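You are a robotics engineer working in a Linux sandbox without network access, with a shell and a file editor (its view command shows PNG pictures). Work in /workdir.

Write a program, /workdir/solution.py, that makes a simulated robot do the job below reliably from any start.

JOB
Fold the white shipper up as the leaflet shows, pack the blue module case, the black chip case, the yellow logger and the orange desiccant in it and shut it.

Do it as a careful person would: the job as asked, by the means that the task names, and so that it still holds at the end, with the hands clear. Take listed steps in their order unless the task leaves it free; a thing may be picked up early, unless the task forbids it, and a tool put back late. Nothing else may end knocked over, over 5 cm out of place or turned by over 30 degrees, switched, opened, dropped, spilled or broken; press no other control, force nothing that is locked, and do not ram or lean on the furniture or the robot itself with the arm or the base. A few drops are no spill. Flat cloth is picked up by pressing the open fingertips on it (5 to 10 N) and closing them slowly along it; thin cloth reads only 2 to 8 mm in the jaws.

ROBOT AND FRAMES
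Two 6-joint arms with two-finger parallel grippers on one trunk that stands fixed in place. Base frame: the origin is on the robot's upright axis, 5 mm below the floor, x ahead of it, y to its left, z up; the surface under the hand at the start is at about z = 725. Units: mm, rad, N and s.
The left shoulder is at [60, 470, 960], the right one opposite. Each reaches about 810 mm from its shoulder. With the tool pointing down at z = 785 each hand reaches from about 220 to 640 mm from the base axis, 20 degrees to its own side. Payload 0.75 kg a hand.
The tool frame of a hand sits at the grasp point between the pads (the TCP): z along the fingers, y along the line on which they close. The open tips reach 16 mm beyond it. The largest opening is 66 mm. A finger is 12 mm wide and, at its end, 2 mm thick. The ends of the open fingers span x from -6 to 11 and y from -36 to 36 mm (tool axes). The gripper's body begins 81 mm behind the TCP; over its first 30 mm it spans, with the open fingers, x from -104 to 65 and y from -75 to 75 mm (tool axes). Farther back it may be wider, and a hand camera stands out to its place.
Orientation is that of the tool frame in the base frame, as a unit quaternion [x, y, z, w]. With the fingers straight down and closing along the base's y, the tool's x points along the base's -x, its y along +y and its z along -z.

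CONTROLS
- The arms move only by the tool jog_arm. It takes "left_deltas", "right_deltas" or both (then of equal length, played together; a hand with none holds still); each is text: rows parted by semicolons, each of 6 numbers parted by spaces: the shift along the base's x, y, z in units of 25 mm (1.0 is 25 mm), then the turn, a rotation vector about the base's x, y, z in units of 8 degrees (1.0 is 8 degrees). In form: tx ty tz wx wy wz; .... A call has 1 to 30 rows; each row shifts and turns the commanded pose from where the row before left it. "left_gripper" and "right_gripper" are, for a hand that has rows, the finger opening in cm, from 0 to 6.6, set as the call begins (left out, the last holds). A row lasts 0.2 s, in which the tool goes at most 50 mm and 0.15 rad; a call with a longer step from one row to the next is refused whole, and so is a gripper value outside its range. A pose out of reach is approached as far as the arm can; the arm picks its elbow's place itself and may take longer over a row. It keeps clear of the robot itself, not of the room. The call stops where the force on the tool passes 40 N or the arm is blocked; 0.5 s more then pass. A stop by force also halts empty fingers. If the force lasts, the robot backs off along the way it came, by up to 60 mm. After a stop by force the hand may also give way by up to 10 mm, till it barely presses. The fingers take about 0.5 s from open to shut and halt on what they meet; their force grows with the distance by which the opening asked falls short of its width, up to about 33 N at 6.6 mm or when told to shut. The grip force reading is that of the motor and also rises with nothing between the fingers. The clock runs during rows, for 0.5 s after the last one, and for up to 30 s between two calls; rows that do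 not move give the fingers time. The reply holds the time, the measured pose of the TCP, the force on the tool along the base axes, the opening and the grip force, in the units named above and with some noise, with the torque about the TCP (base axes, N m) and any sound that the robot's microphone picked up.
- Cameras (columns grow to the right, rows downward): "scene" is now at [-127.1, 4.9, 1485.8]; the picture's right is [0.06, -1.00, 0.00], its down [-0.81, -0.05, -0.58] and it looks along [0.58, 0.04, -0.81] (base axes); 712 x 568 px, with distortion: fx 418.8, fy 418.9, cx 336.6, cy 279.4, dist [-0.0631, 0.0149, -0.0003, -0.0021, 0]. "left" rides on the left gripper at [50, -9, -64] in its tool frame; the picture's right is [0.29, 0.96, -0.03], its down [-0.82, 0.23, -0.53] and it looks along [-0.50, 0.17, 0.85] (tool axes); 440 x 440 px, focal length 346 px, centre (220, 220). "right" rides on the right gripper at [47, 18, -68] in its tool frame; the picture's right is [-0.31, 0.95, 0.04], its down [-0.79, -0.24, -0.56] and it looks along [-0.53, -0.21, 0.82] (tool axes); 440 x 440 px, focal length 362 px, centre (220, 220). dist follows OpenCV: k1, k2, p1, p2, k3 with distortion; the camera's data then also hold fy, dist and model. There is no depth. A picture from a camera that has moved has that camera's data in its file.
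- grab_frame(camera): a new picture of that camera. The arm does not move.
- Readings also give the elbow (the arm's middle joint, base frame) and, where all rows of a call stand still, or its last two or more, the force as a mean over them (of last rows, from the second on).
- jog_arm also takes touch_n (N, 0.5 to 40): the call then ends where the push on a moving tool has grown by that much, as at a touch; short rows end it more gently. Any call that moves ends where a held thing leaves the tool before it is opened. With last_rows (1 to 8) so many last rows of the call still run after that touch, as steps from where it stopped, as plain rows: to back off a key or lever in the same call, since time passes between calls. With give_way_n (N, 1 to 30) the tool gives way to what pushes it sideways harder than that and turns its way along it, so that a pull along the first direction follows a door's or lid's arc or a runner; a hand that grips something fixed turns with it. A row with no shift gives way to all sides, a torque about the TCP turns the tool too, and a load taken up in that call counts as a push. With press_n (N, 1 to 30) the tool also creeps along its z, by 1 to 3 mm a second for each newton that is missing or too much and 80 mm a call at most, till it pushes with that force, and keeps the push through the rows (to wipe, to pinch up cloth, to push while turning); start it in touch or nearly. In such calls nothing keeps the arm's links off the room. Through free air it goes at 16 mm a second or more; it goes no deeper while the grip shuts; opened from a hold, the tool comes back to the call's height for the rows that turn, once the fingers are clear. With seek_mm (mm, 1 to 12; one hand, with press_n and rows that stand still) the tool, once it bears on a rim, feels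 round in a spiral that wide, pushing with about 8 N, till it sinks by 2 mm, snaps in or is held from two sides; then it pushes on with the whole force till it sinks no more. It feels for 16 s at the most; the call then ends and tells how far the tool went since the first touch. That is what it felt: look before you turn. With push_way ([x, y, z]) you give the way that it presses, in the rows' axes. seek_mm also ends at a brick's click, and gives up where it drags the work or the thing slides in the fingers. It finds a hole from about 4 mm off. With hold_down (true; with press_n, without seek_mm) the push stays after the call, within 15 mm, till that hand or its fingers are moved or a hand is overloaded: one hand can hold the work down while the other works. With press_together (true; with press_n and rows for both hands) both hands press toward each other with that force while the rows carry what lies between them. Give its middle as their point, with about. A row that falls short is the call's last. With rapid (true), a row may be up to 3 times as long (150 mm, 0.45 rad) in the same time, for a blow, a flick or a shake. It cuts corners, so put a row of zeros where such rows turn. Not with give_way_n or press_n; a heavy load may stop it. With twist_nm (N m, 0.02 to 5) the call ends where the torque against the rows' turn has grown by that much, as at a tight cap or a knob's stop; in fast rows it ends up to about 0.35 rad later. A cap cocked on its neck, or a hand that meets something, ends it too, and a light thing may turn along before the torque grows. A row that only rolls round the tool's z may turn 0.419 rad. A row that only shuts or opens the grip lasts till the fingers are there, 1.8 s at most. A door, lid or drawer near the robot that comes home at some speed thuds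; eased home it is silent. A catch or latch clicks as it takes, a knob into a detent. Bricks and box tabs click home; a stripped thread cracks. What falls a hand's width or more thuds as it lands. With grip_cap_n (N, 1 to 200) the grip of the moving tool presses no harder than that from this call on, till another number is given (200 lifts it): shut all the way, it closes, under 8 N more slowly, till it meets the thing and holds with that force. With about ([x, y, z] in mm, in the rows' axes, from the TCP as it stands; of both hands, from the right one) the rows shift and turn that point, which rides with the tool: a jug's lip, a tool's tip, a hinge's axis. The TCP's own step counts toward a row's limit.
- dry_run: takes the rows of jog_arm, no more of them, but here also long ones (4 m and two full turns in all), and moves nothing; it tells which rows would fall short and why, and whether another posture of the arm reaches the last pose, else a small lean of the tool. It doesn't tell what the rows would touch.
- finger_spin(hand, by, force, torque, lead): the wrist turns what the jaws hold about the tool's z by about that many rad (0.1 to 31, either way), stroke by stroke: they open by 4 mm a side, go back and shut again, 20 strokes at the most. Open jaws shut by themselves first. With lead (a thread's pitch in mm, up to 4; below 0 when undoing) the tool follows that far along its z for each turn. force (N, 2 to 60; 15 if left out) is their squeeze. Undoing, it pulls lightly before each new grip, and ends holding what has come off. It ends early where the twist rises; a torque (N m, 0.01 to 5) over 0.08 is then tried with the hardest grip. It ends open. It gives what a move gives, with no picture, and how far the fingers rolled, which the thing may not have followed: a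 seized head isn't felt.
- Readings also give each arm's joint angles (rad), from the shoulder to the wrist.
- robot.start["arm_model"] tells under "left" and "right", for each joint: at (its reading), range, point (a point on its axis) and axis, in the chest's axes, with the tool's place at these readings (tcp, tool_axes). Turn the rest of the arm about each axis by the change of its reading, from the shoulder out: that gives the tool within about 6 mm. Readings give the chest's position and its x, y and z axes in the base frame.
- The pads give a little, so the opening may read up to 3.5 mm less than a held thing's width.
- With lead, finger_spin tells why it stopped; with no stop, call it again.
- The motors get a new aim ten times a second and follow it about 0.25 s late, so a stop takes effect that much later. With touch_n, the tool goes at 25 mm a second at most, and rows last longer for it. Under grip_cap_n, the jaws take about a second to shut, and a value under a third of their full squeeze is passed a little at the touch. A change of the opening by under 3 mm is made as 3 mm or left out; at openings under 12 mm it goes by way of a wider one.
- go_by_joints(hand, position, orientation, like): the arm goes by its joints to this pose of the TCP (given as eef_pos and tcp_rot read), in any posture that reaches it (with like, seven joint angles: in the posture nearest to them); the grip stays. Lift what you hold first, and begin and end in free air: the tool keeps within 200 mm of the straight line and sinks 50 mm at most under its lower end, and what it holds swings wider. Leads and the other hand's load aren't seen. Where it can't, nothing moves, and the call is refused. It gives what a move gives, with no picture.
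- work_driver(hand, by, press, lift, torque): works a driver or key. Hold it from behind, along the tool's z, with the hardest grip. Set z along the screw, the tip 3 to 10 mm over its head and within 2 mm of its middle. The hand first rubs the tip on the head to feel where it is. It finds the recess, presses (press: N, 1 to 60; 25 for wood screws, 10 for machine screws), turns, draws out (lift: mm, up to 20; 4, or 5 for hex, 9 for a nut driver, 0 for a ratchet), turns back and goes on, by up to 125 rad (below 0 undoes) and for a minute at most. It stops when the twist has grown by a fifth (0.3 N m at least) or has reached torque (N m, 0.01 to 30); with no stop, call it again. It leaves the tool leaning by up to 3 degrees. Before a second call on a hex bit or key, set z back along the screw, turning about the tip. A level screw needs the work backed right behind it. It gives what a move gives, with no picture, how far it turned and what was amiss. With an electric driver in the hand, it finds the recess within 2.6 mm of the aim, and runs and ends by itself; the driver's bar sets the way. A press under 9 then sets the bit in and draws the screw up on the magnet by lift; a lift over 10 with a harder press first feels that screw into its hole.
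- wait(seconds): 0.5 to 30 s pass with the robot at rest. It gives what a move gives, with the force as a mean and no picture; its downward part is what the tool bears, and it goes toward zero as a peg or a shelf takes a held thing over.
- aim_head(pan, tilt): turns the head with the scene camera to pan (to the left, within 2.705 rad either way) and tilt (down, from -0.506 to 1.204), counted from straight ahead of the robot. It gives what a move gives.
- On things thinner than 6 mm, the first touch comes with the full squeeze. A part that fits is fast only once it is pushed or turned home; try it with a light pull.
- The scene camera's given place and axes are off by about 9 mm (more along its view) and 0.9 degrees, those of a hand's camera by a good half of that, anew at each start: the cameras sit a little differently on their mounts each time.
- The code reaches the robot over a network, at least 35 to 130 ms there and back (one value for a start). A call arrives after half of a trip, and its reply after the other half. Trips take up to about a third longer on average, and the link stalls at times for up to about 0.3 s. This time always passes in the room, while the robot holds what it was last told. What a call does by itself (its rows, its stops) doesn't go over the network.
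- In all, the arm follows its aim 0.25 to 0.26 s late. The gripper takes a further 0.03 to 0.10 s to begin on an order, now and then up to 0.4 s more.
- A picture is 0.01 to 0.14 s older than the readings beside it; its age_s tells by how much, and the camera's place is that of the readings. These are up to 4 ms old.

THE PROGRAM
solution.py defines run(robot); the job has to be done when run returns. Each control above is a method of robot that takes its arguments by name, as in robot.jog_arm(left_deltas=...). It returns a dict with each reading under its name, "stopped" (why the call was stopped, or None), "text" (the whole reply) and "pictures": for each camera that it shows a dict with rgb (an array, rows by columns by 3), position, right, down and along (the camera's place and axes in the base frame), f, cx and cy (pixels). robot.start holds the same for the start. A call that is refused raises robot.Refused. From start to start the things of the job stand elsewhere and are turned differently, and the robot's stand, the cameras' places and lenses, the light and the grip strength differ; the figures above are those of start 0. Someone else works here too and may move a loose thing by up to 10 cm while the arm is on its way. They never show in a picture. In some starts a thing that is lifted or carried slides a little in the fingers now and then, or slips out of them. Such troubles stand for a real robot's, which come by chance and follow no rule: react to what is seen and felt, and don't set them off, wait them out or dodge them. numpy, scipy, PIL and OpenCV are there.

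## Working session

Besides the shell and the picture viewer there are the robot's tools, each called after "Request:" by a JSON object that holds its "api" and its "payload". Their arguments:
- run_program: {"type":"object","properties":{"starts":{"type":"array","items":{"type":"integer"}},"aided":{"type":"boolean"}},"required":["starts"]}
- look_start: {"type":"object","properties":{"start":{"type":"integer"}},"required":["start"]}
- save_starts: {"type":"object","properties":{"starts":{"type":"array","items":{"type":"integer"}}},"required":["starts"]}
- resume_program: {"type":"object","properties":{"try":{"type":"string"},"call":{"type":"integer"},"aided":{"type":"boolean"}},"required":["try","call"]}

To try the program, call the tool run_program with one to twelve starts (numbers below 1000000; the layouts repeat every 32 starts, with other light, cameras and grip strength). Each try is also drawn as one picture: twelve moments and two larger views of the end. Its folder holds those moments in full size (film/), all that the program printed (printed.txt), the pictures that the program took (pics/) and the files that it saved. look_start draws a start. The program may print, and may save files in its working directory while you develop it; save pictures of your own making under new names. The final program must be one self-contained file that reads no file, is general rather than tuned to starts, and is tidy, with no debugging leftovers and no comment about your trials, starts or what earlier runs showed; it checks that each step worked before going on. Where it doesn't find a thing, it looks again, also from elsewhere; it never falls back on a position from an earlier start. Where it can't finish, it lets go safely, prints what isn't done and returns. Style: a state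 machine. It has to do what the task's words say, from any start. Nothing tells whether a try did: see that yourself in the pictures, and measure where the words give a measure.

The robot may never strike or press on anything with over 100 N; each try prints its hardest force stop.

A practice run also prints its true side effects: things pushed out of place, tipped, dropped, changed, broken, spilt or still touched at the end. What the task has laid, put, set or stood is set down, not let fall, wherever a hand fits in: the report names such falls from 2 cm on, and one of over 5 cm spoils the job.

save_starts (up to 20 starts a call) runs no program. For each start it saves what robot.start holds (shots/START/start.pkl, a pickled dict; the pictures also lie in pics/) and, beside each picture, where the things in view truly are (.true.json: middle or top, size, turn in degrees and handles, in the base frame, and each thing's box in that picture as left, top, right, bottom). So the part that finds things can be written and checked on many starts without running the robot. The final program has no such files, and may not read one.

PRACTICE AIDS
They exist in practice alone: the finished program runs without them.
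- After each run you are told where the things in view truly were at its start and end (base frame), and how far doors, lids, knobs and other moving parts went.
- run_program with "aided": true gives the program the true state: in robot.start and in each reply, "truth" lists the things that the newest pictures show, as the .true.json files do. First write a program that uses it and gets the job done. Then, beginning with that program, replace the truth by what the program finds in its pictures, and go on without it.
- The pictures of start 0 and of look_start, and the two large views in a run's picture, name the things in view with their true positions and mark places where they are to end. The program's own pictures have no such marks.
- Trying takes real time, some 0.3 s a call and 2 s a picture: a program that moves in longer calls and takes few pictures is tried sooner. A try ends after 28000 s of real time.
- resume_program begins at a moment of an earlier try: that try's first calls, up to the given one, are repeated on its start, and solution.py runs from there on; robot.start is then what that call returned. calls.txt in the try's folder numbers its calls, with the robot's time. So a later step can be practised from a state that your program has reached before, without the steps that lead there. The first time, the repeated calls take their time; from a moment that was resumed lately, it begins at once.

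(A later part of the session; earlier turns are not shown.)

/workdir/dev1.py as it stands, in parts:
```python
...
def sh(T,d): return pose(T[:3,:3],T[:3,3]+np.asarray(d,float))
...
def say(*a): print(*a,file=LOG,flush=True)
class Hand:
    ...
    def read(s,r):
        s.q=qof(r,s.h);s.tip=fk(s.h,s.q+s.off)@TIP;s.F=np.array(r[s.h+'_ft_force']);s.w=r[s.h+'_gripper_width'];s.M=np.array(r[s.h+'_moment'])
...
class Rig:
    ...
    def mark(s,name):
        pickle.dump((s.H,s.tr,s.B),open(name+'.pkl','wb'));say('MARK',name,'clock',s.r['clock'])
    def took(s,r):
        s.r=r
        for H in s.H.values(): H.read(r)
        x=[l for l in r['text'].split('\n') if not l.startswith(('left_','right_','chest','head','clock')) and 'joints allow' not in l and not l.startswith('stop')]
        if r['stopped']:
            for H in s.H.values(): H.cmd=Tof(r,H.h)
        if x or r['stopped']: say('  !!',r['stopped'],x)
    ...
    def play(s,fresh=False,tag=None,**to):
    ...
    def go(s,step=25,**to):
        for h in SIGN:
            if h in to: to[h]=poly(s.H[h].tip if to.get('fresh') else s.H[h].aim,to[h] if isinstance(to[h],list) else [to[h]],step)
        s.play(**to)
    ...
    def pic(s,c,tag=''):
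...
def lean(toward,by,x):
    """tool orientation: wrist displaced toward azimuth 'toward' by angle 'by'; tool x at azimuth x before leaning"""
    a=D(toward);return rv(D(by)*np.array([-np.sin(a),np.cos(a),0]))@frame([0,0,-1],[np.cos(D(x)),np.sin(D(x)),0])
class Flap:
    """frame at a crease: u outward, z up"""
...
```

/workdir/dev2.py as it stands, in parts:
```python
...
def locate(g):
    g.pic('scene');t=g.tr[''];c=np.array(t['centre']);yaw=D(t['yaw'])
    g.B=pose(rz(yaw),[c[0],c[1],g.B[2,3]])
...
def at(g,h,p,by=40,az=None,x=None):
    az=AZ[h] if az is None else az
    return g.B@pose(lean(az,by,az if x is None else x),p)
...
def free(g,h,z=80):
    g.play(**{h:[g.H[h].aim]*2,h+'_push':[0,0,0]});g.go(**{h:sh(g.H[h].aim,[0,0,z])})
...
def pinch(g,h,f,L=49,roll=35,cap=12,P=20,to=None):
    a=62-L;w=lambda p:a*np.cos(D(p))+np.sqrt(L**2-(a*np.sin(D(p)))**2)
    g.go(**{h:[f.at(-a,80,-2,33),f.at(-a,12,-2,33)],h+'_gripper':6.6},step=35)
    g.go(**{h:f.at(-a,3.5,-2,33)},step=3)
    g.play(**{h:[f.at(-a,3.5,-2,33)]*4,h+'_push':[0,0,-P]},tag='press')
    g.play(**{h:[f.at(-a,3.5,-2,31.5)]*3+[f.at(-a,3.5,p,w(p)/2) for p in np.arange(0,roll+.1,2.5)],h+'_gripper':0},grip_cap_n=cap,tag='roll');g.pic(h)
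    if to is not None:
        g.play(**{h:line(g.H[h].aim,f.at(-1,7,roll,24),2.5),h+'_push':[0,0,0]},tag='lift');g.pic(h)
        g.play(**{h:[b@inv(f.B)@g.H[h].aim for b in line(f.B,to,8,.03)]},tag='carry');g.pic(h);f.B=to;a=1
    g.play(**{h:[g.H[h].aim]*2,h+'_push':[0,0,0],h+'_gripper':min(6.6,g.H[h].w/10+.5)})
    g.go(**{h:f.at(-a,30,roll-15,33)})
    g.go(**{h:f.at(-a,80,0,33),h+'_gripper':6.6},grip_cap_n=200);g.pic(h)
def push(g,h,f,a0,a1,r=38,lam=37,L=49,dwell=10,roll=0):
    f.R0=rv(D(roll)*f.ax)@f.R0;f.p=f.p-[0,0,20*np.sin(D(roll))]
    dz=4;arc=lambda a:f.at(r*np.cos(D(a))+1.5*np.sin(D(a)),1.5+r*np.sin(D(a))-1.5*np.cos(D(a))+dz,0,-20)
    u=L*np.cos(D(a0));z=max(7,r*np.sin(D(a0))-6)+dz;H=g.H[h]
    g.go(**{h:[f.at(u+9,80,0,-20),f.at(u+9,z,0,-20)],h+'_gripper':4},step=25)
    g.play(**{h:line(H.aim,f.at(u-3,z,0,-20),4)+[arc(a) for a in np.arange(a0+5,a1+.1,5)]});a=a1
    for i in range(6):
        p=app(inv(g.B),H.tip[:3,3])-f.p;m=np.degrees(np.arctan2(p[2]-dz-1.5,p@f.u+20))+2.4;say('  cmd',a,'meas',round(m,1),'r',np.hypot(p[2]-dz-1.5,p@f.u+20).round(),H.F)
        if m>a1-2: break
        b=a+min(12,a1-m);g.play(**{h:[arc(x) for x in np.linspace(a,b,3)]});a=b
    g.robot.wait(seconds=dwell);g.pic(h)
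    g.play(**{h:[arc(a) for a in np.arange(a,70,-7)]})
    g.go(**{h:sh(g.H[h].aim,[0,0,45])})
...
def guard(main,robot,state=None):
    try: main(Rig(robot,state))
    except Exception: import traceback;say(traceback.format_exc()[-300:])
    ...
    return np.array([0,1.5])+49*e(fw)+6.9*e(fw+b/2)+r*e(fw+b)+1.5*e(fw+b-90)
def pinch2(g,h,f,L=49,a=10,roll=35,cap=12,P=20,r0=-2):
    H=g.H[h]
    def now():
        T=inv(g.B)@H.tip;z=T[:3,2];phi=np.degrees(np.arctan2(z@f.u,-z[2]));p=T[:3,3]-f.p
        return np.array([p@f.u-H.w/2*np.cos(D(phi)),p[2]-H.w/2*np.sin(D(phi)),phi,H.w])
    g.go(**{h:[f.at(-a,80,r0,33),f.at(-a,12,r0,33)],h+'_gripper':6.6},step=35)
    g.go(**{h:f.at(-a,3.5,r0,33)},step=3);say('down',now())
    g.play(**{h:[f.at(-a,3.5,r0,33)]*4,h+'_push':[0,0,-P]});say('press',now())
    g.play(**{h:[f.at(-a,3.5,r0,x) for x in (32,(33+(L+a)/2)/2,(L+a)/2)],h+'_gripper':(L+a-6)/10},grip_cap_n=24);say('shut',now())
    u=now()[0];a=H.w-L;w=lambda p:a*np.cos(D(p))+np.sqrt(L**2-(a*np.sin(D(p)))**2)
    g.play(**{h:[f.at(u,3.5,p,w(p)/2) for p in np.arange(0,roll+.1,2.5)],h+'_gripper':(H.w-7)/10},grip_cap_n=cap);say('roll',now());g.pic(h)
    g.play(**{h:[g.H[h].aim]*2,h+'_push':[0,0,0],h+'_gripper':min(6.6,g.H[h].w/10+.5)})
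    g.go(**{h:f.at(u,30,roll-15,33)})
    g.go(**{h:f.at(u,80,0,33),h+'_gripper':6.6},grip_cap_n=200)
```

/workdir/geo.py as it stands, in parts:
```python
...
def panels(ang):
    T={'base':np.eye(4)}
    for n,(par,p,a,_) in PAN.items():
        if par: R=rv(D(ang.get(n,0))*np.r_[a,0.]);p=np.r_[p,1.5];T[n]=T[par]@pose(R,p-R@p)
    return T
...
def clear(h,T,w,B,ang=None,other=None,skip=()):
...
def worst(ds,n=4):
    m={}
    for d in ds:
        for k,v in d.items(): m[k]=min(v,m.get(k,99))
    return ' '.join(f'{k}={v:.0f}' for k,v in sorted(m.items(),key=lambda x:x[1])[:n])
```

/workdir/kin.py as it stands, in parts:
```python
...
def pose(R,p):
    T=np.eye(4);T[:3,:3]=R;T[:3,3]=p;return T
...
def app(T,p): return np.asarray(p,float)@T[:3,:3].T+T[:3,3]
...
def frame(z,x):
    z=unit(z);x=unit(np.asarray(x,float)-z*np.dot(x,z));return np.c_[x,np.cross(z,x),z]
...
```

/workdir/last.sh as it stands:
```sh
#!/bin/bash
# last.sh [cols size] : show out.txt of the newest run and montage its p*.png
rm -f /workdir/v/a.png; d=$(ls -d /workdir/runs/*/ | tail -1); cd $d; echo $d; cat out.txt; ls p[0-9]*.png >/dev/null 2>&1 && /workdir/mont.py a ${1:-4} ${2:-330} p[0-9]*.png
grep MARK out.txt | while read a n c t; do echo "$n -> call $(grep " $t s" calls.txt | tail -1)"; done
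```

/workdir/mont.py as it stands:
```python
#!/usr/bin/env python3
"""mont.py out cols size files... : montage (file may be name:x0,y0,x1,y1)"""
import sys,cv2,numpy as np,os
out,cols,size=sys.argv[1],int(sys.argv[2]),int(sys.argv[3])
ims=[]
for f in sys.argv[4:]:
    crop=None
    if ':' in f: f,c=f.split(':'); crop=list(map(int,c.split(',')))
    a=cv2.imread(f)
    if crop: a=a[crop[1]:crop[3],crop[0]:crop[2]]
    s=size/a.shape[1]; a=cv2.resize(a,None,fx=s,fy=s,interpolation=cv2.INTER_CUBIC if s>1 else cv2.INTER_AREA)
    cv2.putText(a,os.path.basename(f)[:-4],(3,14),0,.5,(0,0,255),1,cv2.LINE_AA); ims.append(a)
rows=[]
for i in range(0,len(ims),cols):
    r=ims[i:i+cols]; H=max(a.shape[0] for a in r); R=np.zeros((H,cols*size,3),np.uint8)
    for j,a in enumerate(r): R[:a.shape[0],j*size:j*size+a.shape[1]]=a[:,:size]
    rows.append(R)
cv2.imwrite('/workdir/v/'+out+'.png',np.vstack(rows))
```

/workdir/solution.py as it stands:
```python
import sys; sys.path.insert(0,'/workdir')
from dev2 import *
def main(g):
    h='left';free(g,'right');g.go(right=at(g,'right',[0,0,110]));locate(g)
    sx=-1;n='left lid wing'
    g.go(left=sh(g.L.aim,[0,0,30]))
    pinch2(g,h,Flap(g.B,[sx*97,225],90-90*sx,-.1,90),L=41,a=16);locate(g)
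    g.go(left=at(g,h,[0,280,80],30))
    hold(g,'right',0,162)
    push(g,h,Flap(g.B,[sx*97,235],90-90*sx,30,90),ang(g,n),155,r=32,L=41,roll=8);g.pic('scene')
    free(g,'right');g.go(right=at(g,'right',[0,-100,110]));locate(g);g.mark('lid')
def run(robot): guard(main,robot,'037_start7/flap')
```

Request:
{"api": "resume_program", "payload": {"try": "037_start7", "call": 208, "aided": true}}

```text
start 7: the program ran to its end; ended at 552 s after 33 calls; force stops 1, the hardest at 50 N; side effects: none; picture: runs/039_start7/film.png
truly, at the start (base frame, mm): white shipper middle [443.0, -56.0, 717.0], turned 11.0 degrees; blue module case middle [545.0, -388.0, 723.0], turned -109.0 degrees; white shipper inside top [443.0, -55.0, 718.0], turned 11.0 degrees; black chip case middle [335.0, 446.0, 724.0], turned 71.0 degrees; yellow logger middle [459.0, -474.0, 724.0], turned 98.0 degrees; orange desiccant middle [458.0, 402.0, 724.0], turned -28.0 degrees; white shipper left front ear middle [340.0, -190.0, 717.0], turned to -0.0 degrees (shut 90.0, open 0.0); white shipper front wall middle [463.0, -166.0, 717.0], turned to -0.0 degrees (shut 90.0, open 0.0); white shipper wall top middle [469.0, -193.0, 717.0], turned to -0.0 degrees (shut 90.0, open 0.0); white shipper inner wall middle [474.0, -220.0, 717.0], turned to -0.0 degrees (shut 90.0, open 0.0); white shipper left side middle [319.0, -80.0, 717.0], turned to 0.0 degrees (shut 90.0, open 0.0); white shipper lid middle [403.0, 157.0, 717.0], turned to 0.0 degrees (shut 90.0, open 0.0); white shipper lid flap middle [384.0, 257.0, 717.0], turned to 0.0 degrees (shut 90.0, open 0.0); white shipper left lid wing middle [288.0, 139.0, 717.0], turned to 0.0 degrees (shut 90.0, open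 0.0); white shipper back wall middle [422.0, 53.0, 717.0], turned to -0.0 degrees (shut 90.0, open 0.0); white shipper right lid wing middle [516.0, 182.0, 717.0], turned to 0.0 degrees (shut 90.0, open 0.0)
truly, at the end (base frame, mm): white shipper middle [408.0, -61.0, 717.0], turned -2.0 degrees; blue module case middle [545.0, -388.0, 723.0], turned -109.0 degrees; white shipper inside top [408.0, -59.0, 718.0], turned -2.0 degrees; black chip case middle [335.0, 446.0, 724.0], turned 71.0 degrees; yellow logger middle [459.0, -474.0, 724.0], turned 98.0 degrees; orange desiccant middle [458.0, 402.0, 724.0], turned -28.0 degrees; white shipper left lid wing middle [311.0, 164.0, 733.0], turned to 57.6 degrees (shut 90.0, open 0.0); white shipper wall top middle [405.0, -144.0, 766.0], turned to 81.3 degrees (shut 90.0, open 0.0); white shipper inner wall middle [405.0, -140.0, 743.0], turned to 97.8 degrees (shut 90.0, open 0.0); white shipper front wall middle [405.0, -147.0, 741.0], turned to 89.5 degrees (shut 90.0, open 0.0); white shipper lid flap middle [421.0, 235.0, 737.0], turned to 96.7 degrees (shut 90.0, open 0.0); white shipper lid middle [418.0, 156.0, 717.0], turned to -0.0 degrees (shut 90.0, open 0.0); white shipper left back ear middle [337.0, 33.0, 742.0], turned to 74.3 degrees (shut 90.0, open 0.0); white shipper right side middle [510.0, -65.0, 741.0], turned to 88.9 degrees (shut 90.0, open 0.0); white shipper left side middle [306.0, -56.0, 741.0], turned to 88.9 degrees (shut 90.0, open 0.0); white shipper back wall middle [413.0, 50.0, 717.0], turned to -0.0 degrees (shut 90.0, open 0.0)
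truly, parts that move: white shipper left front ear turns from 90 (shut) to 0 (open) degrees: -0 at the start, -0 to -0 on the way, -0 at the end; white shipper front wall turns from 90 (shut) to 0 (open) degrees: -0 at the start, -0 to 89.5 on the way, 89.5 at the end; white shipper wall top turns from 90 (shut) to 0 (open) degrees: -0 at the start, -0 to 81.3 on the way, 81.3 at the end; white shipper inner wall turns from 90 (shut) to 0 (open) degrees: -0 at the start, -0 to 97.8 on the way, 97.8 at the end; white shipper left side turns from 90 (shut) to 0 (open) degrees: 0 at the start, 0 to 88.9 on the way, 88.9 at the end; white shipper lid turns from 90 (shut) to 0 (open) degrees: 0 at the start, 0 to 0 on the way, -0 at the end; white shipper lid flap turns from 90 (shut) to 0 (open) degrees: 0 at the start, 0 to 96.8 on the way, 96.7 at the end; white shipper left lid wing turns from 90 (shut) to 0 (open) degrees: 0 at the start, 0 to 98.6 on the way, 57.6 at the end
```

```bash
cd /workdir && ./last.sh 4 330 | sed -E 's/ (lbe|rbe|lfe|rfe|ls|rs|fw|wt|iw)=[0-9.]*//g'
```

```text
/workdir/runs/039_start7/
   pic 1 s  [405.0, -52.0, 717.0] 1.0 0 lf=96.8 rlw=99.7
down [-16.8   3.8  -2.2  65.9]
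press [-16.7   3.8  -2.1  65.7]
shut [-14.9   4.   -2.1  55.9]
roll [-15.7   5.1  34.2  50.5]
   pic 2 l  [404.0, -52.0, 717.0] 1.0 0 llw=50.8 lf=96.7
  !! stopped in row 1 (left hand): the force on the tool passed its limit at 50 N (the readings are from after the stop); the commanded pose is now the measured one []
   pic 3 s  [405.0, -53.0, 717.0] 1.0 0 llw=21.2 lf=96.7
hold r aim [ -0.  162.    9.8] err [-0.4 -0.3 -2.1] F [ 5.  7. 13.] w 0.0
  cmd 155 meas 131.8 r 29.0 [-8.   2.7  5.2]
  cmd 167 meas 147.6 r 25.0 [-10.2   3.4   9.3]
  cmd 174.44491728067794 meas 154.7 r 24.0 [-11.    3.6  11. ]
   pic 4 l  [410.0, -62.0, 717.0] -2.0 0 llw=98.6 lf=96.7 rlw=99.6
   pic 5 s  [409.0, -62.0, 717.0] -2.0 0 llw=57.6 lf=96.7 rlw=99.6
   pic 6 s  [408.0, -61.0, 717.0] -2.0 0 llw=57.6 lf=96.7
MARK lid clock 551.8
lid -> call 240 551.8 s jog_arm
```

```bash
cd /workdir && python3 - <<'E'
s=open('dev2.py').read()
i=s.index('def pinch2')
s=s[:i]+s[i:].replace("    g.play(**{h:[g.H[h].aim]*2,h+'_push':[0,0,0],h+'_gripper'","    g.play(**{h:[H.aim],h+'_push':[0,0,-6]});say('eased',now())\n    g.play(**{h:[sh(H.aim,[0,0,2])],h+'_push':[0,0,0],h+'_gripper'")
open('dev2.py','w').write(s)
E
cat > o2.py <<'E'
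from geo import *
from dev1 import Flap,radial
B=pose(np.eye(3),[410,-55,716])
A=dict(fw=90,wt=90,iw=90,ls=89,rs=89,lfe=90,rfe=90,lbe=90,rbe=90,llw=97,rlw=97,lf=97)
F=B@pose(lean(-90,35,-90),[0,-20,8])
print(worst([clear('right',F,0,B,A,skip=['base'])]))
F2=Flap(B,[0,-86.6],-90,.01,180).at(-3.5,25,0)
for bw,l in ((0,0),(20,12),(40,28),(60,45),(75,55),(90,65)):
  a={**A,'bw':bw,'l':l};T=panels(a)['l']
  print(bw,l,'lid end',app(T,[0,298.5,0]).round(),'F',worst([clear('right',F,0,B,a,skip=['base','fw','wt','iw'])],1),'F2',worst([clear('right',F2,10,B,a,skip=['base','fw','wt','iw'])],1))
E
python3 o2.py
```

```text
f+:iw=1 f-:iw=1 f+:wt=2 f-:wt=2
0 0 lid end [  0. 298.   0.] F cam:fw=3 F2 f+:rfe=25
20 12 lid end [  0. 272. 103.] F cam:fw=3 F2 f+:rfe=25
40 28 lid end [  0. 187. 184.] F cam:fw=3 F2 f+:rfe=25
60 45 lid end [  0.  70. 202.] F cam:fw=3 F2 f+:rfe=25
75 55 lid end [  0.  -4. 175.] F d405:lf=-15 F2 rail:lf=3
90 65 lid end [  0. -60. 121.] F rail:lf=-13 F2 rail:l=-8
```

Request:
{"api": "resume_program", "payload": {"try": "037_start7", "call": 208, "aided": true}}

```text
start 7: the program ran to its end; ended at 550 s after 32 calls; force stops 0; side effects: none; picture: runs/040_start7/film.png
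truly, at the start (base frame, mm): white shipper middle [443.0, -56.0, 717.0], turned 11.0 degrees; blue module case middle [545.0, -388.0, 723.0], turned -109.0 degrees; white shipper inside top [443.0, -55.0, 718.0], turned 11.0 degrees; black chip case middle [335.0, 446.0, 724.0], turned 71.0 degrees; yellow logger middle [459.0, -474.0, 724.0], turned 98.0 degrees; orange desiccant middle [458.0, 402.0, 724.0], turned -28.0 degrees; white shipper left front ear middle [340.0, -190.0, 717.0], turned to -0.0 degrees (shut 90.0, open 0.0); white shipper front wall middle [463.0, -166.0, 717.0], turned to -0.0 degrees (shut 90.0, open 0.0); white shipper wall top middle [469.0, -193.0, 717.0], turned to -0.0 degrees (shut 90.0, open 0.0); white shipper inner wall middle [474.0, -220.0, 717.0], turned to -0.0 degrees (shut 90.0, open 0.0); white shipper left side middle [319.0, -80.0, 717.0], turned to 0.0 degrees (shut 90.0, open 0.0); white shipper lid middle [403.0, 157.0, 717.0], turned to 0.0 degrees (shut 90.0, open 0.0); white shipper lid flap middle [384.0, 257.0, 717.0], turned to 0.0 degrees (shut 90.0, open 0.0); white shipper left lid wing middle [288.0, 139.0, 717.0], turned to 0.0 degrees (shut 90.0, open 0.0); white shipper back wall middle [422.0, 53.0, 717.0], turned to -0.0 degrees (shut 90.0, open 0.0); white shipper right lid wing middle [516.0, 182.0, 717.0], turned to 0.0 degrees (shut 90.0, open 0.0)
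truly, at the end (base frame, mm): white shipper middle [405.0, -53.0, 717.0], turned 1.0 degrees; blue module case middle [545.0, -388.0, 723.0], turned -109.0 degrees; white shipper inside top [405.0, -51.0, 718.0], turned 1.0 degrees; black chip case middle [335.0, 446.0, 724.0], turned 71.0 degrees; yellow logger middle [459.0, -474.0, 724.0], turned 98.0 degrees; orange desiccant middle [458.0, 402.0, 724.0], turned -28.0 degrees; white shipper wall top middle [406.0, -136.0, 766.0], turned to 81.3 degrees (shut 90.0, open 0.0); white shipper left lid wing middle [285.0, 165.0, 720.0], turned to 10.4 degrees (shut 90.0, open 0.0); white shipper front wall middle [406.0, -140.0, 741.0], turned to 89.5 degrees (shut 90.0, open 0.0); white shipper inner wall middle [406.0, -133.0, 743.0], turned to 97.8 degrees (shut 90.0, open 0.0); white shipper lid flap middle [399.0, 243.0, 737.0], turned to 96.8 degrees (shut 90.0, open 0.0); white shipper lid middle [401.0, 164.0, 717.0], turned to 0.0 degrees (shut 90.0, open 0.0); white shipper left back ear middle [328.0, 36.0, 742.0], turned to 74.3 degrees (shut 90.0, open 0.0); white shipper left side middle [303.0, -55.0, 741.0], turned to 88.9 degrees (shut 90.0, open 0.0); white shipper right side middle [507.0, -51.0, 741.0], turned to 88.9 degrees (shut 90.0, open 0.0); white shipper back wall middle [403.0, 58.0, 717.0], turned to -0.0 degrees (shut 90.0, open 0.0)
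truly, parts that move: white shipper left front ear turns from 90 (shut) to 0 (open) degrees: -0 at the start, -0 to -0 on the way, -0 at the end; white shipper front wall turns from 90 (shut) to 0 (open) degrees: -0 at the start, -0 to 89.5 on the way, 89.5 at the end; white shipper wall top turns from 90 (shut) to 0 (open) degrees: -0 at the start, -0 to 81.3 on the way, 81.3 at the end; white shipper inner wall turns from 90 (shut) to 0 (open) degrees: -0 at the start, -0 to 97.8 on the way, 97.8 at the end; white shipper left side turns from 90 (shut) to 0 (open) degrees: 0 at the start, 0 to 88.9 on the way, 88.9 at the end; white shipper lid turns from 90 (shut) to 0 (open) degrees: 0 at the start, 0 to 0 on the way, 0 at the end; white shipper lid flap turns from 90 (shut) to 0 (open) degrees: 0 at the start, 0 to 96.8 on the way, 96.8 at the end; white shipper left lid wing turns from 90 (shut) to 0 (open) degrees: 0 at the start, 0 to 50.8 on the way, 10.4 at the end
```

```bash
cd /workdir && ./last.sh 4 330 | sed -E 's/ (lbe|rbe|lfe|rfe|ls|rs|fw|wt|iw)=[0-9.]*//g'
```

```text
/workdir/runs/040_start7/
   pic 1 s  [405.0, -53.0, 717.0] 1.0 0 lf=96.8 rlw=99.7
down [-16.1   3.8  -2.2  65.8]
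press [-15.9   3.8  -2.2  65.5]
shut [-13.4   4.   -2.2  55.3]
roll [-14.1   5.5  34.2  50.3]
   pic 2 l  [404.0, -53.0, 717.0] 1.0 0 llw=50.1 lf=96.7
eased [-13.9   5.9  34.8  50. ]
   pic 3 s  [404.0, -53.0, 717.0] 1.0 0 llw=22.6 lf=96.7
hold r aim [ -0.  162.    9.8] err [-2.2  3.8 -1.1] F [-2. -1. 19.] w 0.0
  cmd 155 meas 152.9 r 29.0 [-4.6  2.8  3.6]
  cmd 157.0810334358258 meas 157.1 r 30.0 [-3.3  2.1  3.3]
   pic 4 l  [405.0, -53.0, 717.0] 1.0 0 llw=10.4 lf=96.8 rlw=99.6
   pic 5 s  [405.0, -53.0, 717.0] 1.0 0 llw=10.4 lf=96.8 rlw=99.6
   pic 6 s  [405.0, -53.0, 717.0] 1.0 0 llw=10.4 lf=96.8
MARK lid clock 550.2
lid -> call 240 550.2 s grab_frame
```

```bash
cd /workdir && sed -i 's/,roll=8//' solution.py && sed -i 's/+dz,0,-20)/+dz,0,-26)/; s/f.at(u+9,80,0,-20),f.at(u+9,z,0,-20)\],h+._gripper.:4}/f.at(u+9,80,0,-26),f.at(u+9,z,0,-26)],h+"_gripper":5.2}/; s/f.at(u-3,z,0,-20)/f.at(u-3,z,0,-26)/; s/p@f.u+20/p@f.u+26/g' dev2.py && grep -n -- '-26' dev2.py | wc -l
```

```text
3
```

Request:
{"api": "resume_program", "payload": {"try": "037_start7", "call": 208, "aided": true}}

```text
start 7: the program ran to its end; ended at 550 s after 32 calls; force stops 0; side effects: none; picture: runs/041_start7/film.png
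truly, at the start (base frame, mm): white shipper middle [443.0, -56.0, 717.0], turned 11.0 degrees; blue module case middle [545.0, -388.0, 723.0], turned -109.0 degrees; white shipper inside top [443.0, -55.0, 718.0], turned 11.0 degrees; black chip case middle [335.0, 446.0, 724.0], turned 71.0 degrees; yellow logger middle [459.0, -474.0, 724.0], turned 98.0 degrees; orange desiccant middle [458.0, 402.0, 724.0], turned -28.0 degrees; white shipper left front ear middle [340.0, -190.0, 717.0], turned to -0.0 degrees (shut 90.0, open 0.0); white shipper front wall middle [463.0, -166.0, 717.0], turned to -0.0 degrees (shut 90.0, open 0.0); white shipper wall top middle [469.0, -193.0, 717.0], turned to -0.0 degrees (shut 90.0, open 0.0); white shipper inner wall middle [474.0, -220.0, 717.0], turned to -0.0 degrees (shut 90.0, open 0.0); white shipper left side middle [319.0, -80.0, 717.0], turned to 0.0 degrees (shut 90.0, open 0.0); white shipper lid middle [403.0, 157.0, 717.0], turned to 0.0 degrees (shut 90.0, open 0.0); white shipper lid flap middle [384.0, 257.0, 717.0], turned to 0.0 degrees (shut 90.0, open 0.0); white shipper left lid wing middle [288.0, 139.0, 717.0], turned to 0.0 degrees (shut 90.0, open 0.0); white shipper back wall middle [422.0, 53.0, 717.0], turned to -0.0 degrees (shut 90.0, open 0.0); white shipper right lid wing middle [516.0, 182.0, 717.0], turned to 0.0 degrees (shut 90.0, open 0.0)
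truly, at the end (base frame, mm): white shipper middle [405.0, -53.0, 717.0], turned 1.0 degrees; blue module case middle [545.0, -388.0, 723.0], turned -109.0 degrees; white shipper inside top [405.0, -52.0, 718.0], turned 1.0 degrees; black chip case middle [335.0, 446.0, 724.0], turned 71.0 degrees; yellow logger middle [459.0, -474.0, 724.0], turned 98.0 degrees; orange desiccant middle [458.0, 402.0, 724.0], turned -28.0 degrees; white shipper wall top middle [406.0, -137.0, 766.0], turned to 81.3 degrees (shut 90.0, open 0.0); white shipper left lid wing middle [307.0, 166.0, 736.0], turned to 97.7 degrees (shut 90.0, open 0.0); white shipper front wall middle [406.0, -140.0, 741.0], turned to 89.5 degrees (shut 90.0, open 0.0); white shipper inner wall middle [406.0, -133.0, 743.0], turned to 97.8 degrees (shut 90.0, open 0.0); white shipper lid flap middle [400.0, 243.0, 737.0], turned to 96.7 degrees (shut 90.0, open 0.0); white shipper lid middle [402.0, 164.0, 717.0], turned to 0.0 degrees (shut 90.0, open 0.0); white shipper left back ear middle [328.0, 36.0, 742.0], turned to 74.3 degrees (shut 90.0, open 0.0); white shipper left side middle [303.0, -55.0, 741.0], turned to 88.9 degrees (shut 90.0, open 0.0); white shipper right side middle [507.0, -52.0, 741.0], turned to 88.9 degrees (shut 90.0, open 0.0); white shipper back wall middle [403.0, 58.0, 717.0], turned to -0.0 degrees (shut 90.0, open 0.0)
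truly, parts that move: white shipper left front ear turns from 90 (shut) to 0 (open) degrees: -0 at the start, -0 to -0 on the way, -0 at the end; white shipper front wall turns from 90 (shut) to 0 (open) degrees: -0 at the start, -0 to 89.5 on the way, 89.5 at the end; white shipper wall top turns from 90 (shut) to 0 (open) degrees: -0 at the start, -0 to 81.3 on the way, 81.3 at the end; white shipper inner wall turns from 90 (shut) to 0 (open) degrees: -0 at the start, -0 to 97.8 on the way, 97.8 at the end; white shipper left side turns from 90 (shut) to 0 (open) degrees: 0 at the start, 0 to 88.9 on the way, 88.9 at the end; white shipper lid turns from 90 (shut) to 0 (open) degrees: 0 at the start, 0 to 0.1 on the way, 0 at the end; white shipper lid flap turns from 90 (shut) to 0 (open) degrees: 0 at the start, 0 to 96.8 on the way, 96.7 at the end; white shipper left lid wing turns from 90 (shut) to 0 (open) degrees: 0 at the start, 0 to 163.4 on the way, 97.7 at the end
```

```bash
cd /workdir && ./last.sh 4 330 | sed -E 's/ (lbe|rbe|lfe|rfe|ls|rs|fw|wt|iw)=[0-9.]*//g' | tail -9
```

```text
   pic 3 s  [405.0, -53.0, 717.0] 1.0 0 llw=22.9 lf=96.7
hold r aim [ -0.  162.    9.8] err [-2.   3.4 -2.2] F [-1.  2. 19.] w 0.0
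  cmd 155 meas 146.7 r 26.0 [-7.8  1.7  8.4]
  cmd 163.324920702261 meas 159.4 r 26.0 [-6.2  2.7  8.4]
   pic 4 l  [405.0, -54.0, 717.0] 1.0 0 llw=163.4 lf=96.7 rlw=99.6
   pic 5 s  [405.0, -54.0, 717.0] 1.0 0 llw=97.7 lf=96.7 rlw=99.6
   pic 6 s  [405.0, -53.0, 717.0] 1.0 0 llw=97.7 lf=96.7
MARK lid clock 550.3
lid -> call 239 550.3 s jog_arm
```

```bash
cd /workdir && cat >> dev2.py <<'E'
def lidT(bw,l,lf=None):
    T=np.eye(4)
    for y,a in ((86.5,bw),(135.7,l),(298.5,lf)):
        if a is not None: R=rx(D(a));p=np.array([0,y,1.5]);T=T@pose(R,p-R@p)
    return T
E
cat > solution.py <<'E'
import sys; sys.path.insert(0,'/workdir')
from dev2 import *
def main(g):
    f=Flap(g.B,[0,-86.6],-90,.01,180)
    g.go(right=[f.at(-3.5,90,0),f.at(-3.5,25,0)],right_gripper=4);g.play(right=[g.R.aim],right_gripper=0,grip_cap_n=200)
    G=lambda t,y=328:g.B@lidT(t*.6,t*.4,95)@pose(frame([0,-1,0],[-1,0,0]),[0,y,1.5])
    g.go(left=[G(0,380),G(0)],left_gripper=3);g.play(left=[g.L.aim],left_gripper=0,grip_cap_n=12)
    g.play(left=[G(t) for t in range(0,46,3)],tag='lift');g.robot.wait(seconds=4);g.pic('scene')
    g.play(left=[G(t) for t in range(45,19,-5)]);g.play(left=[g.L.aim],left_gripper=5);g.go(left=G(20,370),grip_cap_n=200);g.pic('scene');g.mark('up')
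    K=lambda bw,l,by,s=285,d=-2:at(g,'left',app(lidT(bw,l),[0,s,d]),by)
    g.go(left=[at(g,'left',[0,330,150],20),K(8,4,55,330),K(8,4,55)],left_gripper=0)
    g.play(left=[K(t,.75*t,55) for t in range(8,41,2)],tag='a');g.pic('scene')
    g.play(left=[K(t,.75*t,55-(t-40)/2,d=-5) for t in range(40,71,2)],tag='b');g.pic('scene');g.mark('half')
    g.play(right=[g.R.aim],right_gripper=4);g.go(right=[f.at(-3.5,65,-15),f.at(100,80,-20)]);g.pic('scene')
    g.play(left=[K(70+t*14,52.5+t*26,40,d=-6) for t in np.linspace(0,1,12)],tag='c');g.pic('scene')
    g.play(left=[K(84+t*6,78.5+t*11.5,40,d=-6) for t in np.linspace(0,1,10)],tag='d');g.pic('scene')
    g.play(left=[g.L.aim]*4,left_push=[0,-3,-15],tag='e');g.took(g.robot.wait(seconds=10));g.pic('scene');g.mark('shut')
    g.play(left=[g.L.aim]*2,left_push=[0,0,0]);g.go(left=sh(g.L.aim,[0,5,30]),step=5);g.pic('scene');g.go(left=sh(g.L.aim,[0,60,120]),step=10);g.pic('scene')
def run(robot): guard(main,robot,'041_start7/lid')
E
```

```text
(no output)
```

Request:
{"api": "resume_program", "payload": {"try": "041_start7", "call": 239, "aided": true}}

```text
start 7: the program ran to its end; ended at 622 s after 31 calls; force stops 0; side effects: none; picture: runs/042_start7/film.png
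truly, at the start (base frame, mm): white shipper middle [443.0, -56.0, 717.0], turned 11.0 degrees; blue module case middle [545.0, -388.0, 723.0], turned -109.0 degrees; white shipper inside top [443.0, -55.0, 718.0], turned 11.0 degrees; black chip case middle [335.0, 446.0, 724.0], turned 71.0 degrees; yellow logger middle [459.0, -474.0, 724.0], turned 98.0 degrees; orange desiccant middle [458.0, 402.0, 724.0], turned -28.0 degrees; white shipper left front ear middle [340.0, -190.0, 717.0], turned to -0.0 degrees (shut 90.0, open 0.0); white shipper front wall middle [463.0, -166.0, 717.0], turned to -0.0 degrees (shut 90.0, open 0.0); white shipper wall top middle [469.0, -193.0, 717.0], turned to -0.0 degrees (shut 90.0, open 0.0); white shipper inner wall middle [474.0, -220.0, 717.0], turned to -0.0 degrees (shut 90.0, open 0.0); white shipper left side middle [319.0, -80.0, 717.0], turned to 0.0 degrees (shut 90.0, open 0.0); white shipper lid middle [403.0, 157.0, 717.0], turned to 0.0 degrees (shut 90.0, open 0.0); white shipper lid flap middle [384.0, 257.0, 717.0], turned to 0.0 degrees (shut 90.0, open 0.0); white shipper left lid wing middle [288.0, 139.0, 717.0], turned to 0.0 degrees (shut 90.0, open 0.0); white shipper back wall middle [422.0, 53.0, 717.0], turned to -0.0 degrees (shut 90.0, open 0.0); white shipper right lid wing middle [516.0, 182.0, 717.0], turned to 0.0 degrees (shut 90.0, open 0.0)
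truly, at the end (base frame, mm): white shipper middle [407.0, -53.0, 717.0], turned 0.0 degrees; blue module case middle [545.0, -388.0, 723.0], turned -109.0 degrees; white shipper inside top [407.0, -51.0, 718.0], turned 0.0 degrees; black chip case middle [335.0, 446.0, 724.0], turned 71.0 degrees; yellow logger middle [459.0, -474.0, 724.0], turned 98.0 degrees; orange desiccant middle [458.0, 402.0, 724.0], turned -28.0 degrees; white shipper wall top middle [408.0, -136.0, 767.0], turned to 78.2 degrees (shut 90.0, open 0.0); white shipper front wall middle [408.0, -140.0, 741.0], turned to 89.5 degrees (shut 90.0, open 0.0); white shipper inner wall middle [408.0, -133.0, 743.0], turned to 100.8 degrees (shut 90.0, open 0.0); white shipper right side middle [509.0, -52.0, 741.0], turned to 88.9 degrees (shut 90.0, open 0.0); white shipper left side middle [305.0, -53.0, 741.0], turned to 88.8 degrees (shut 90.0, open 0.0); white shipper right back ear middle [482.0, 37.0, 742.0], turned to 75.9 degrees (shut 90.0, open 0.0); white shipper left back ear middle [331.0, 37.0, 742.0], turned to 74.5 degrees (shut 90.0, open 0.0); white shipper back wall middle [407.0, 58.0, 717.0], turned to -0.0 degrees (shut 90.0, open 0.0); white shipper lid middle [406.0, 163.0, 734.0], turned to 12.1 degrees (shut 90.0, open 0.0); white shipper right lid wing middle [500.0, 162.0, 753.0], turned to 99.6 degrees (shut 90.0, open 0.0)
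truly, parts that move: white shipper left front ear turns from 90 (shut) to 0 (open) degrees: -0 at the start, -0 to -0 on the way, -0 at the end; white shipper front wall turns from 90 (shut) to 0 (open) degrees: -0 at the start, -0 to 90.5 on the way, 89.5 at the end; white shipper wall top turns from 90 (shut) to 0 (open) degrees: -0 at the start, -0 to 81.3 on the way, 78.2 at the end; white shipper inner wall turns from 90 (shut) to 0 (open) degrees: -0 at the start, -0 to 100.8 on the way, 100.8 at the end; white shipper left side turns from 90 (shut) to 0 (open) degrees: 0 at the start, 0 to 88.9 on the way, 88.8 at the end; white shipper lid turns from 90 (shut) to 0 (open) degrees: 0 at the start, 0 to 31.7 on the way, 12.1 at the end; white shipper lid flap turns from 90 (shut) to 0 (open) degrees: 0 at the start, 0 to 121.1 on the way, 96.9 at the end; white shipper left lid wing turns from 90 (shut) to 0 (open) degrees: 0 at the start, 0 to 163.4 on the way, 97.7 at the end
```

```bash
cd /workdir && ./last.sh 5 264 | sed -E 's/ (lfe|rfe|ls|rs|fw|wt|iw)=[0-9.]*//g'
```

```text
/workdir/runs/042_start7/
lift l aim [  0.  222.9 157.9] err [ 1.3  2.2 -1.4] F [-7. 13. -1.] w 2.2
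   pic 1 s  [405.0, -51.0, 720.0] 1.0 2 bw=13.5 lbe=74.8 llw=97.7 l=31.7 lf=93.2 rlw=99.6
   pic 2 s  [405.0, -51.0, 717.0] 1.0 0 lbe=74.5 llw=97.7 l=9.4 lf=91.3 rlw=99.6
MARK up clock 577.3
a l aim [  0.  178.5 172.2] err [-1.  -0.2  1.1] F [-0.  1. -4.] w 0.0
   pic 3 s  [407.0, -53.0, 717.0] 0.0 0 lbe=74.5 llw=97.7 l=12.1 lf=96.9 rlw=99.6
b l aim [  0.   28.6 177.1] err [ 0.3 -0.  -0.7] F [-6.  8.  1.] w 0.0
   pic 4 s  [407.0, -53.0, 717.0] 0.0 0 lbe=74.5 llw=97.7 l=12.1 rbe=75.9
MARK half clock 591.4
   pic 5 s  [407.0, -53.0, 717.0] 0.0 0 lbe=74.5 llw=97.7 l=12.1 rbe=75.9 rlw=99.6
c l aim [  0.  -48.5 102.5] err [ 2.1  0.7 -1. ] F [-6.  9.  3.] w 0.0
   pic 6 s  [407.0, -53.0, 717.0] 0.0 0 lbe=74.5 llw=97.7 l=12.1 rbe=75.9 rlw=99.6
d l aim [ -0.  -62.8  58.2] err [ 1.  -0.7  1.3] F [-6.  9.  3.] w 0.0
   pic 7 s  [407.0, -53.0, 717.0] 0.0 0 lbe=74.5 llw=97.7 l=12.1 lf=96.9 rbe=75.9 rlw=99.6
e l aim [ -0.  -62.8  58.2] err [ -9.7   6.1 -27.5] F [ 1. -2.  3.] w 0.0
   pic 8 s  [407.0, -53.0, 717.0] 0.0 0 lbe=74.5 llw=97.7 l=12.1 lf=96.9 rbe=75.9 rlw=99.6
MARK shut clock 614.6
   pic 9 s  [407.0, -53.0, 717.0] 0.0 0 lbe=74.5 llw=97.7 l=12.1 rbe=75.9 rlw=99.6
   pic 10 s  [407.0, -53.0, 717.0] 0.0 0 lbe=74.5 llw=97.7 l=12.1 rbe=75.9 rlw=99.6
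up -> call 249 577.3 s jog_arm
half -> call 254 591.4 s jog_arm
shut -> call 264 614.6 s wait
```

View /workdir/v/a.png

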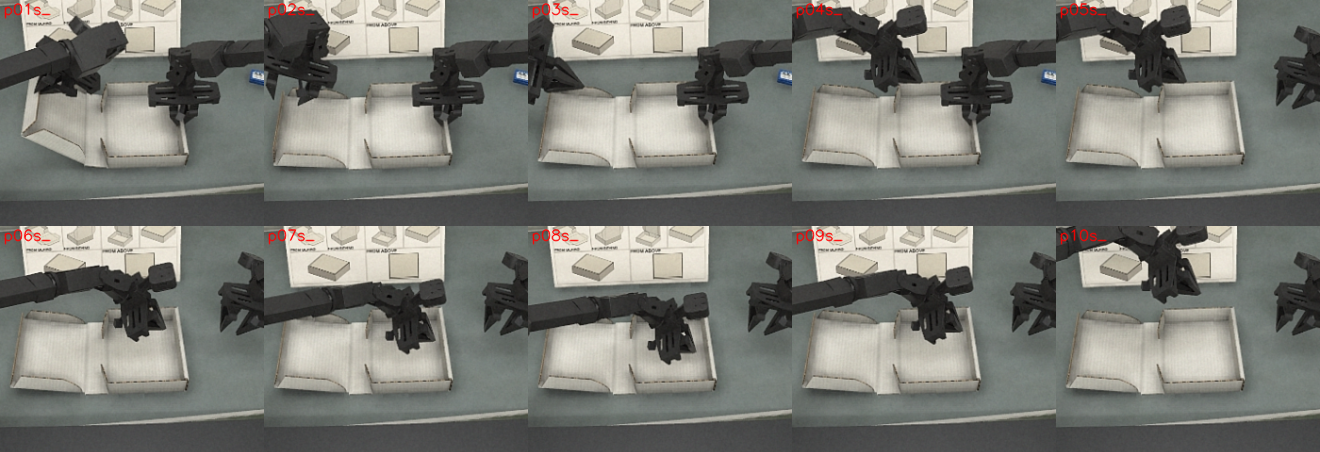

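```bash
cd /workdir
cat > solution.py <<'E'
import sys; sys.path.insert(0,'/workdir')
from dev2 import *
def main(g):
    f=Flap(g.B,[0,-86.6],-90,.01,180)
    g.play(right=[g.R.aim],right_gripper=4);g.go(right=[f.at(-3.5,80,0)]);locate(g)
    F=lambda z,y=-72:at(g,'right',[0,y,z],64,-90,180)
    g.go(right=[F(110),F(64)],right_gripper=0);g.go(right=F(55),step=2);g.play(right=[F(53)]*3,right_push=[0,0,-22],tag='F');g.pic('scene')
    K=lambda bw,l,by,s=278,d=0:at(g,'left',app(lidT(bw,l),[0,s,d]),by,90,180)@pose(np.eye(3),[0,-33,0])
    g.go(left=[at(g,'left',[0,300,150],20,90,180),K(0,2,55,350),K(0,3,55)],left_gripper=6.6,tag='in');g.pic('left')
    g.play(left=[K(t,3+.75*t,55) for t in range(0,41,2)],tag='a');g.pic('left')
    g.play(left=[K(t,3+.75*t,55-(t-40)/2) for t in range(40,76,2)],tag='b');g.pic('scene');g.mark('half')
    free(g,'right',15);g.go(right=F(90,-200));g.pic('scene')
    g.play(left=[K(75+t*9,59+t*19.5,38,d=-1) for t in np.linspace(0,1,12)],tag='c');g.pic('left')
    g.play(left=[K(84+t*6,78.5+t*11.5,38,d=-1) for t in np.linspace(0,1,10)],tag='d');g.pic('left')
    g.play(left=[g.L.aim]*4,left_push=[0,-3,-15],tag='e');g.took(g.robot.wait(seconds=10));g.pic('scene');g.mark('shut')
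    g.play(left=[g.L.aim]*2,left_push=[0,0,0]);g.go(left=sh(g.L.aim,[0,5,30]),step=5);g.pic('scene');g.go(left=sh(g.L.aim,[0,100,120]),step=10);g.pic('scene')
def run(robot): guard(main,robot,'042_start7/up')
E
```

```text
(no output)
```

Request:
{"api": "resume_program", "payload": {"try": "042_start7", "call": 249, "aided": true}}

```text
start 7: the program ran to its end; ended at 633 s after 29 calls; force stops 0; side effects: none; picture: runs/043_start7/film.png
truly, at the start (base frame, mm): white shipper middle [443.0, -56.0, 717.0], turned 11.0 degrees; blue module case middle [545.0, -388.0, 723.0], turned -109.0 degrees; white shipper inside top [443.0, -55.0, 718.0], turned 11.0 degrees; black chip case middle [335.0, 446.0, 724.0], turned 71.0 degrees; yellow logger middle [459.0, -474.0, 724.0], turned 98.0 degrees; orange desiccant middle [458.0, 402.0, 724.0], turned -28.0 degrees; white shipper left front ear middle [340.0, -190.0, 717.0], turned to -0.0 degrees (shut 90.0, open 0.0); white shipper front wall middle [463.0, -166.0, 717.0], turned to -0.0 degrees (shut 90.0, open 0.0); white shipper wall top middle [469.0, -193.0, 717.0], turned to -0.0 degrees (shut 90.0, open 0.0); white shipper inner wall middle [474.0, -220.0, 717.0], turned to -0.0 degrees (shut 90.0, open 0.0); white shipper left side middle [319.0, -80.0, 717.0], turned to 0.0 degrees (shut 90.0, open 0.0); white shipper lid middle [403.0, 157.0, 717.0], turned to 0.0 degrees (shut 90.0, open 0.0); white shipper lid flap middle [384.0, 257.0, 717.0], turned to 0.0 degrees (shut 90.0, open 0.0); white shipper left lid wing middle [288.0, 139.0, 717.0], turned to 0.0 degrees (shut 90.0, open 0.0); white shipper back wall middle [422.0, 53.0, 717.0], turned to -0.0 degrees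 (shut 90.0, open 0.0); white shipper right lid wing middle [516.0, 182.0, 717.0], turned to 0.0 degrees (shut 90.0, open 0.0)
truly, at the end (base frame, mm): white shipper middle [405.0, -51.0, 717.0], turned 1.0 degrees; blue module case middle [545.0, -388.0, 723.0], turned -109.0 degrees; white shipper inside top [405.0, -49.0, 718.0], turned 1.0 degrees; black chip case middle [335.0, 446.0, 724.0], turned 71.0 degrees; yellow logger middle [459.0, -474.0, 724.0], turned 98.0 degrees; orange desiccant middle [458.0, 402.0, 724.0], turned -28.0 degrees; white shipper wall top middle [406.0, -135.0, 766.0], turned to 92.4 degrees (shut 90.0, open 0.0); white shipper front wall middle [406.0, -138.0, 741.0], turned to 89.4 degrees (shut 90.0, open 0.0); white shipper inner wall middle [406.0, -131.0, 741.0], turned to 86.8 degrees (shut 90.0, open 0.0); white shipper right back ear middle [479.0, 40.0, 742.0], turned to 75.9 degrees (shut 90.0, open 0.0); white shipper left back ear middle [329.0, 38.0, 742.0], turned to 74.5 degrees (shut 90.0, open 0.0); white shipper right side middle [507.0, -50.0, 742.0], turned to 89.7 degrees (shut 90.0, open 0.0); white shipper left side middle [304.0, -52.0, 742.0], turned to 89.7 degrees (shut 90.0, open 0.0); white shipper back wall middle [404.0, 60.0, 717.0], turned to -0.6 degrees (shut 90.0, open 0.0); white shipper right lid wing middle [497.0, 149.0, 776.0], turned to 99.6 degrees (shut 90.0, open 0.0); white shipper lid middle [403.0, 155.0, 758.0], turned to 30.7 degrees (shut 90.0, open 0.0)
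truly, parts that move: white shipper left front ear turns from 90 (shut) to 0 (open) degrees: -0 at the start, -0 to 90 on the way, 89.6 at the end; white shipper front wall turns from 90 (shut) to 0 (open) degrees: -0 at the start, -0 to 90.5 on the way, 89.4 at the end; white shipper wall top turns from 90 (shut) to 0 (open) degrees: -0 at the start, -0 to 93.7 on the way, 92.4 at the end; white shipper inner wall turns from 90 (shut) to 0 (open) degrees: -0 at the start, -0 to 100.4 on the way, 86.8 at the end; white shipper left side turns from 90 (shut) to 0 (open) degrees: 0 at the start, 0 to 89.7 on the way, 89.7 at the end; white shipper lid turns from 90 (shut) to 0 (open) degrees: 0 at the start, 0 to 61.9 on the way, 30.7 at the end; white shipper lid flap turns from 90 (shut) to 0 (open) degrees: 0 at the start, 0 to 104.5 on the way, 96.9 at the end; white shipper left lid wing turns from 90 (shut) to 0 (open) degrees: 0 at the start, 0 to 97.7 on the way, 97.6 at the end
```

```bash
cd /workdir && ./last.sh 5 264 | sed -E 's/ (lfe|rfe|ls|rs|fw|iw)=[0-9.]*//g'
```

```text
/workdir/runs/043_start7/
   pic 1 s  [405.0, -51.0, 717.0] 1.0 0 llw=97.7 l=9.4 lf=91.3 wt=78.6
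F r aim [  0. -72.  53.] err [-2.4  1.1 -1.4] F [-3. -0. 31.] w 0.0
   pic 2 s  [405.0, -51.0, 717.0] 1.0 0 llw=97.7 l=9.4 lf=91.3 wt=88.3
in l aim [ -0.  259.   34.5] err [-3.5 -1.7 -1.6] F [-3.  2.  5.] w 65.7
   pic 3 l  [405.0, -51.0, 717.0] 1.0 0 llw=97.7 l=12.6 lf=99.7 rlw=99.6 wt=91.3
a l aim [ -0.  148.3 195.8] err [ 0.2  2.8 -5.3] F [-5.  5.  1.] w 65.9
   pic 4 l  [405.0, -51.0, 720.0] 1.0 2 lbe=74.8 llw=97.7 l=61.9 lf=96.9 rlw=99.6 wt=93.1
b l aim [ -0. -21. 175.] err [ 1.4  0.1 -1. ] F [-6.  9. -1.] w 65.7
   pic 5 s  [405.0, -51.0, 718.0] 1.0 1 bw=-3.0 lbe=74.5 llw=97.6 l=30.7 rbe=75.9 wt=93.7
MARK half clock 601.8
   pic 6 s  [405.0, -51.0, 717.0] 1.0 0 bw=-0.6 lbe=74.5 llw=97.6 l=30.7 rbe=75.9 wt=92.4
c l aim [ -0.  -69.3 115.9] err [ 0.7 -0.6  0.2] F [-7. 11.  1.] w 65.7
   pic 7 l  [405.0, -51.0, 717.0] 1.0 0 bw=-0.6 lbe=74.5 llw=97.6 l=30.7 rbe=75.9 wt=92.4
d l aim [ -0.  -81.8  73.5] err [ 2.4 -0.9  0.1] F [-7. 12.  3.] w 65.7
   pic 8 l  [405.0, -51.0, 717.0] 1.0 0 bw=-0.6 lbe=74.5 llw=97.6 l=30.7 rbe=75.9 wt=92.4
e l aim [ -0.  -81.8  73.5] err [-10.    6.2 -31. ] F [-2.  4.  2.] w 65.7
   pic 9 s  [405.0, -51.0, 717.0] 1.0 0 bw=-0.6 lbe=74.5 llw=97.6 l=30.7 rbe=75.9 rlw=99.6 wt=92.4
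MARK shut clock 625.0
   pic 10 s  [405.0, -51.0, 717.0] 1.0 0 bw=-0.6 lbe=74.5 llw=97.6 l=30.7 rbe=75.9 rlw=99.6 wt=92.4
   pic 11 s  [405.0, -51.0, 717.0] 1.0 0 bw=-0.6 lbe=74.5 l=30.7 rbe=75.9 rlw=99.6 wt=92.4
half -> call 261 601.8 s jog_arm
shut -> call 272 625.0 s wait
```

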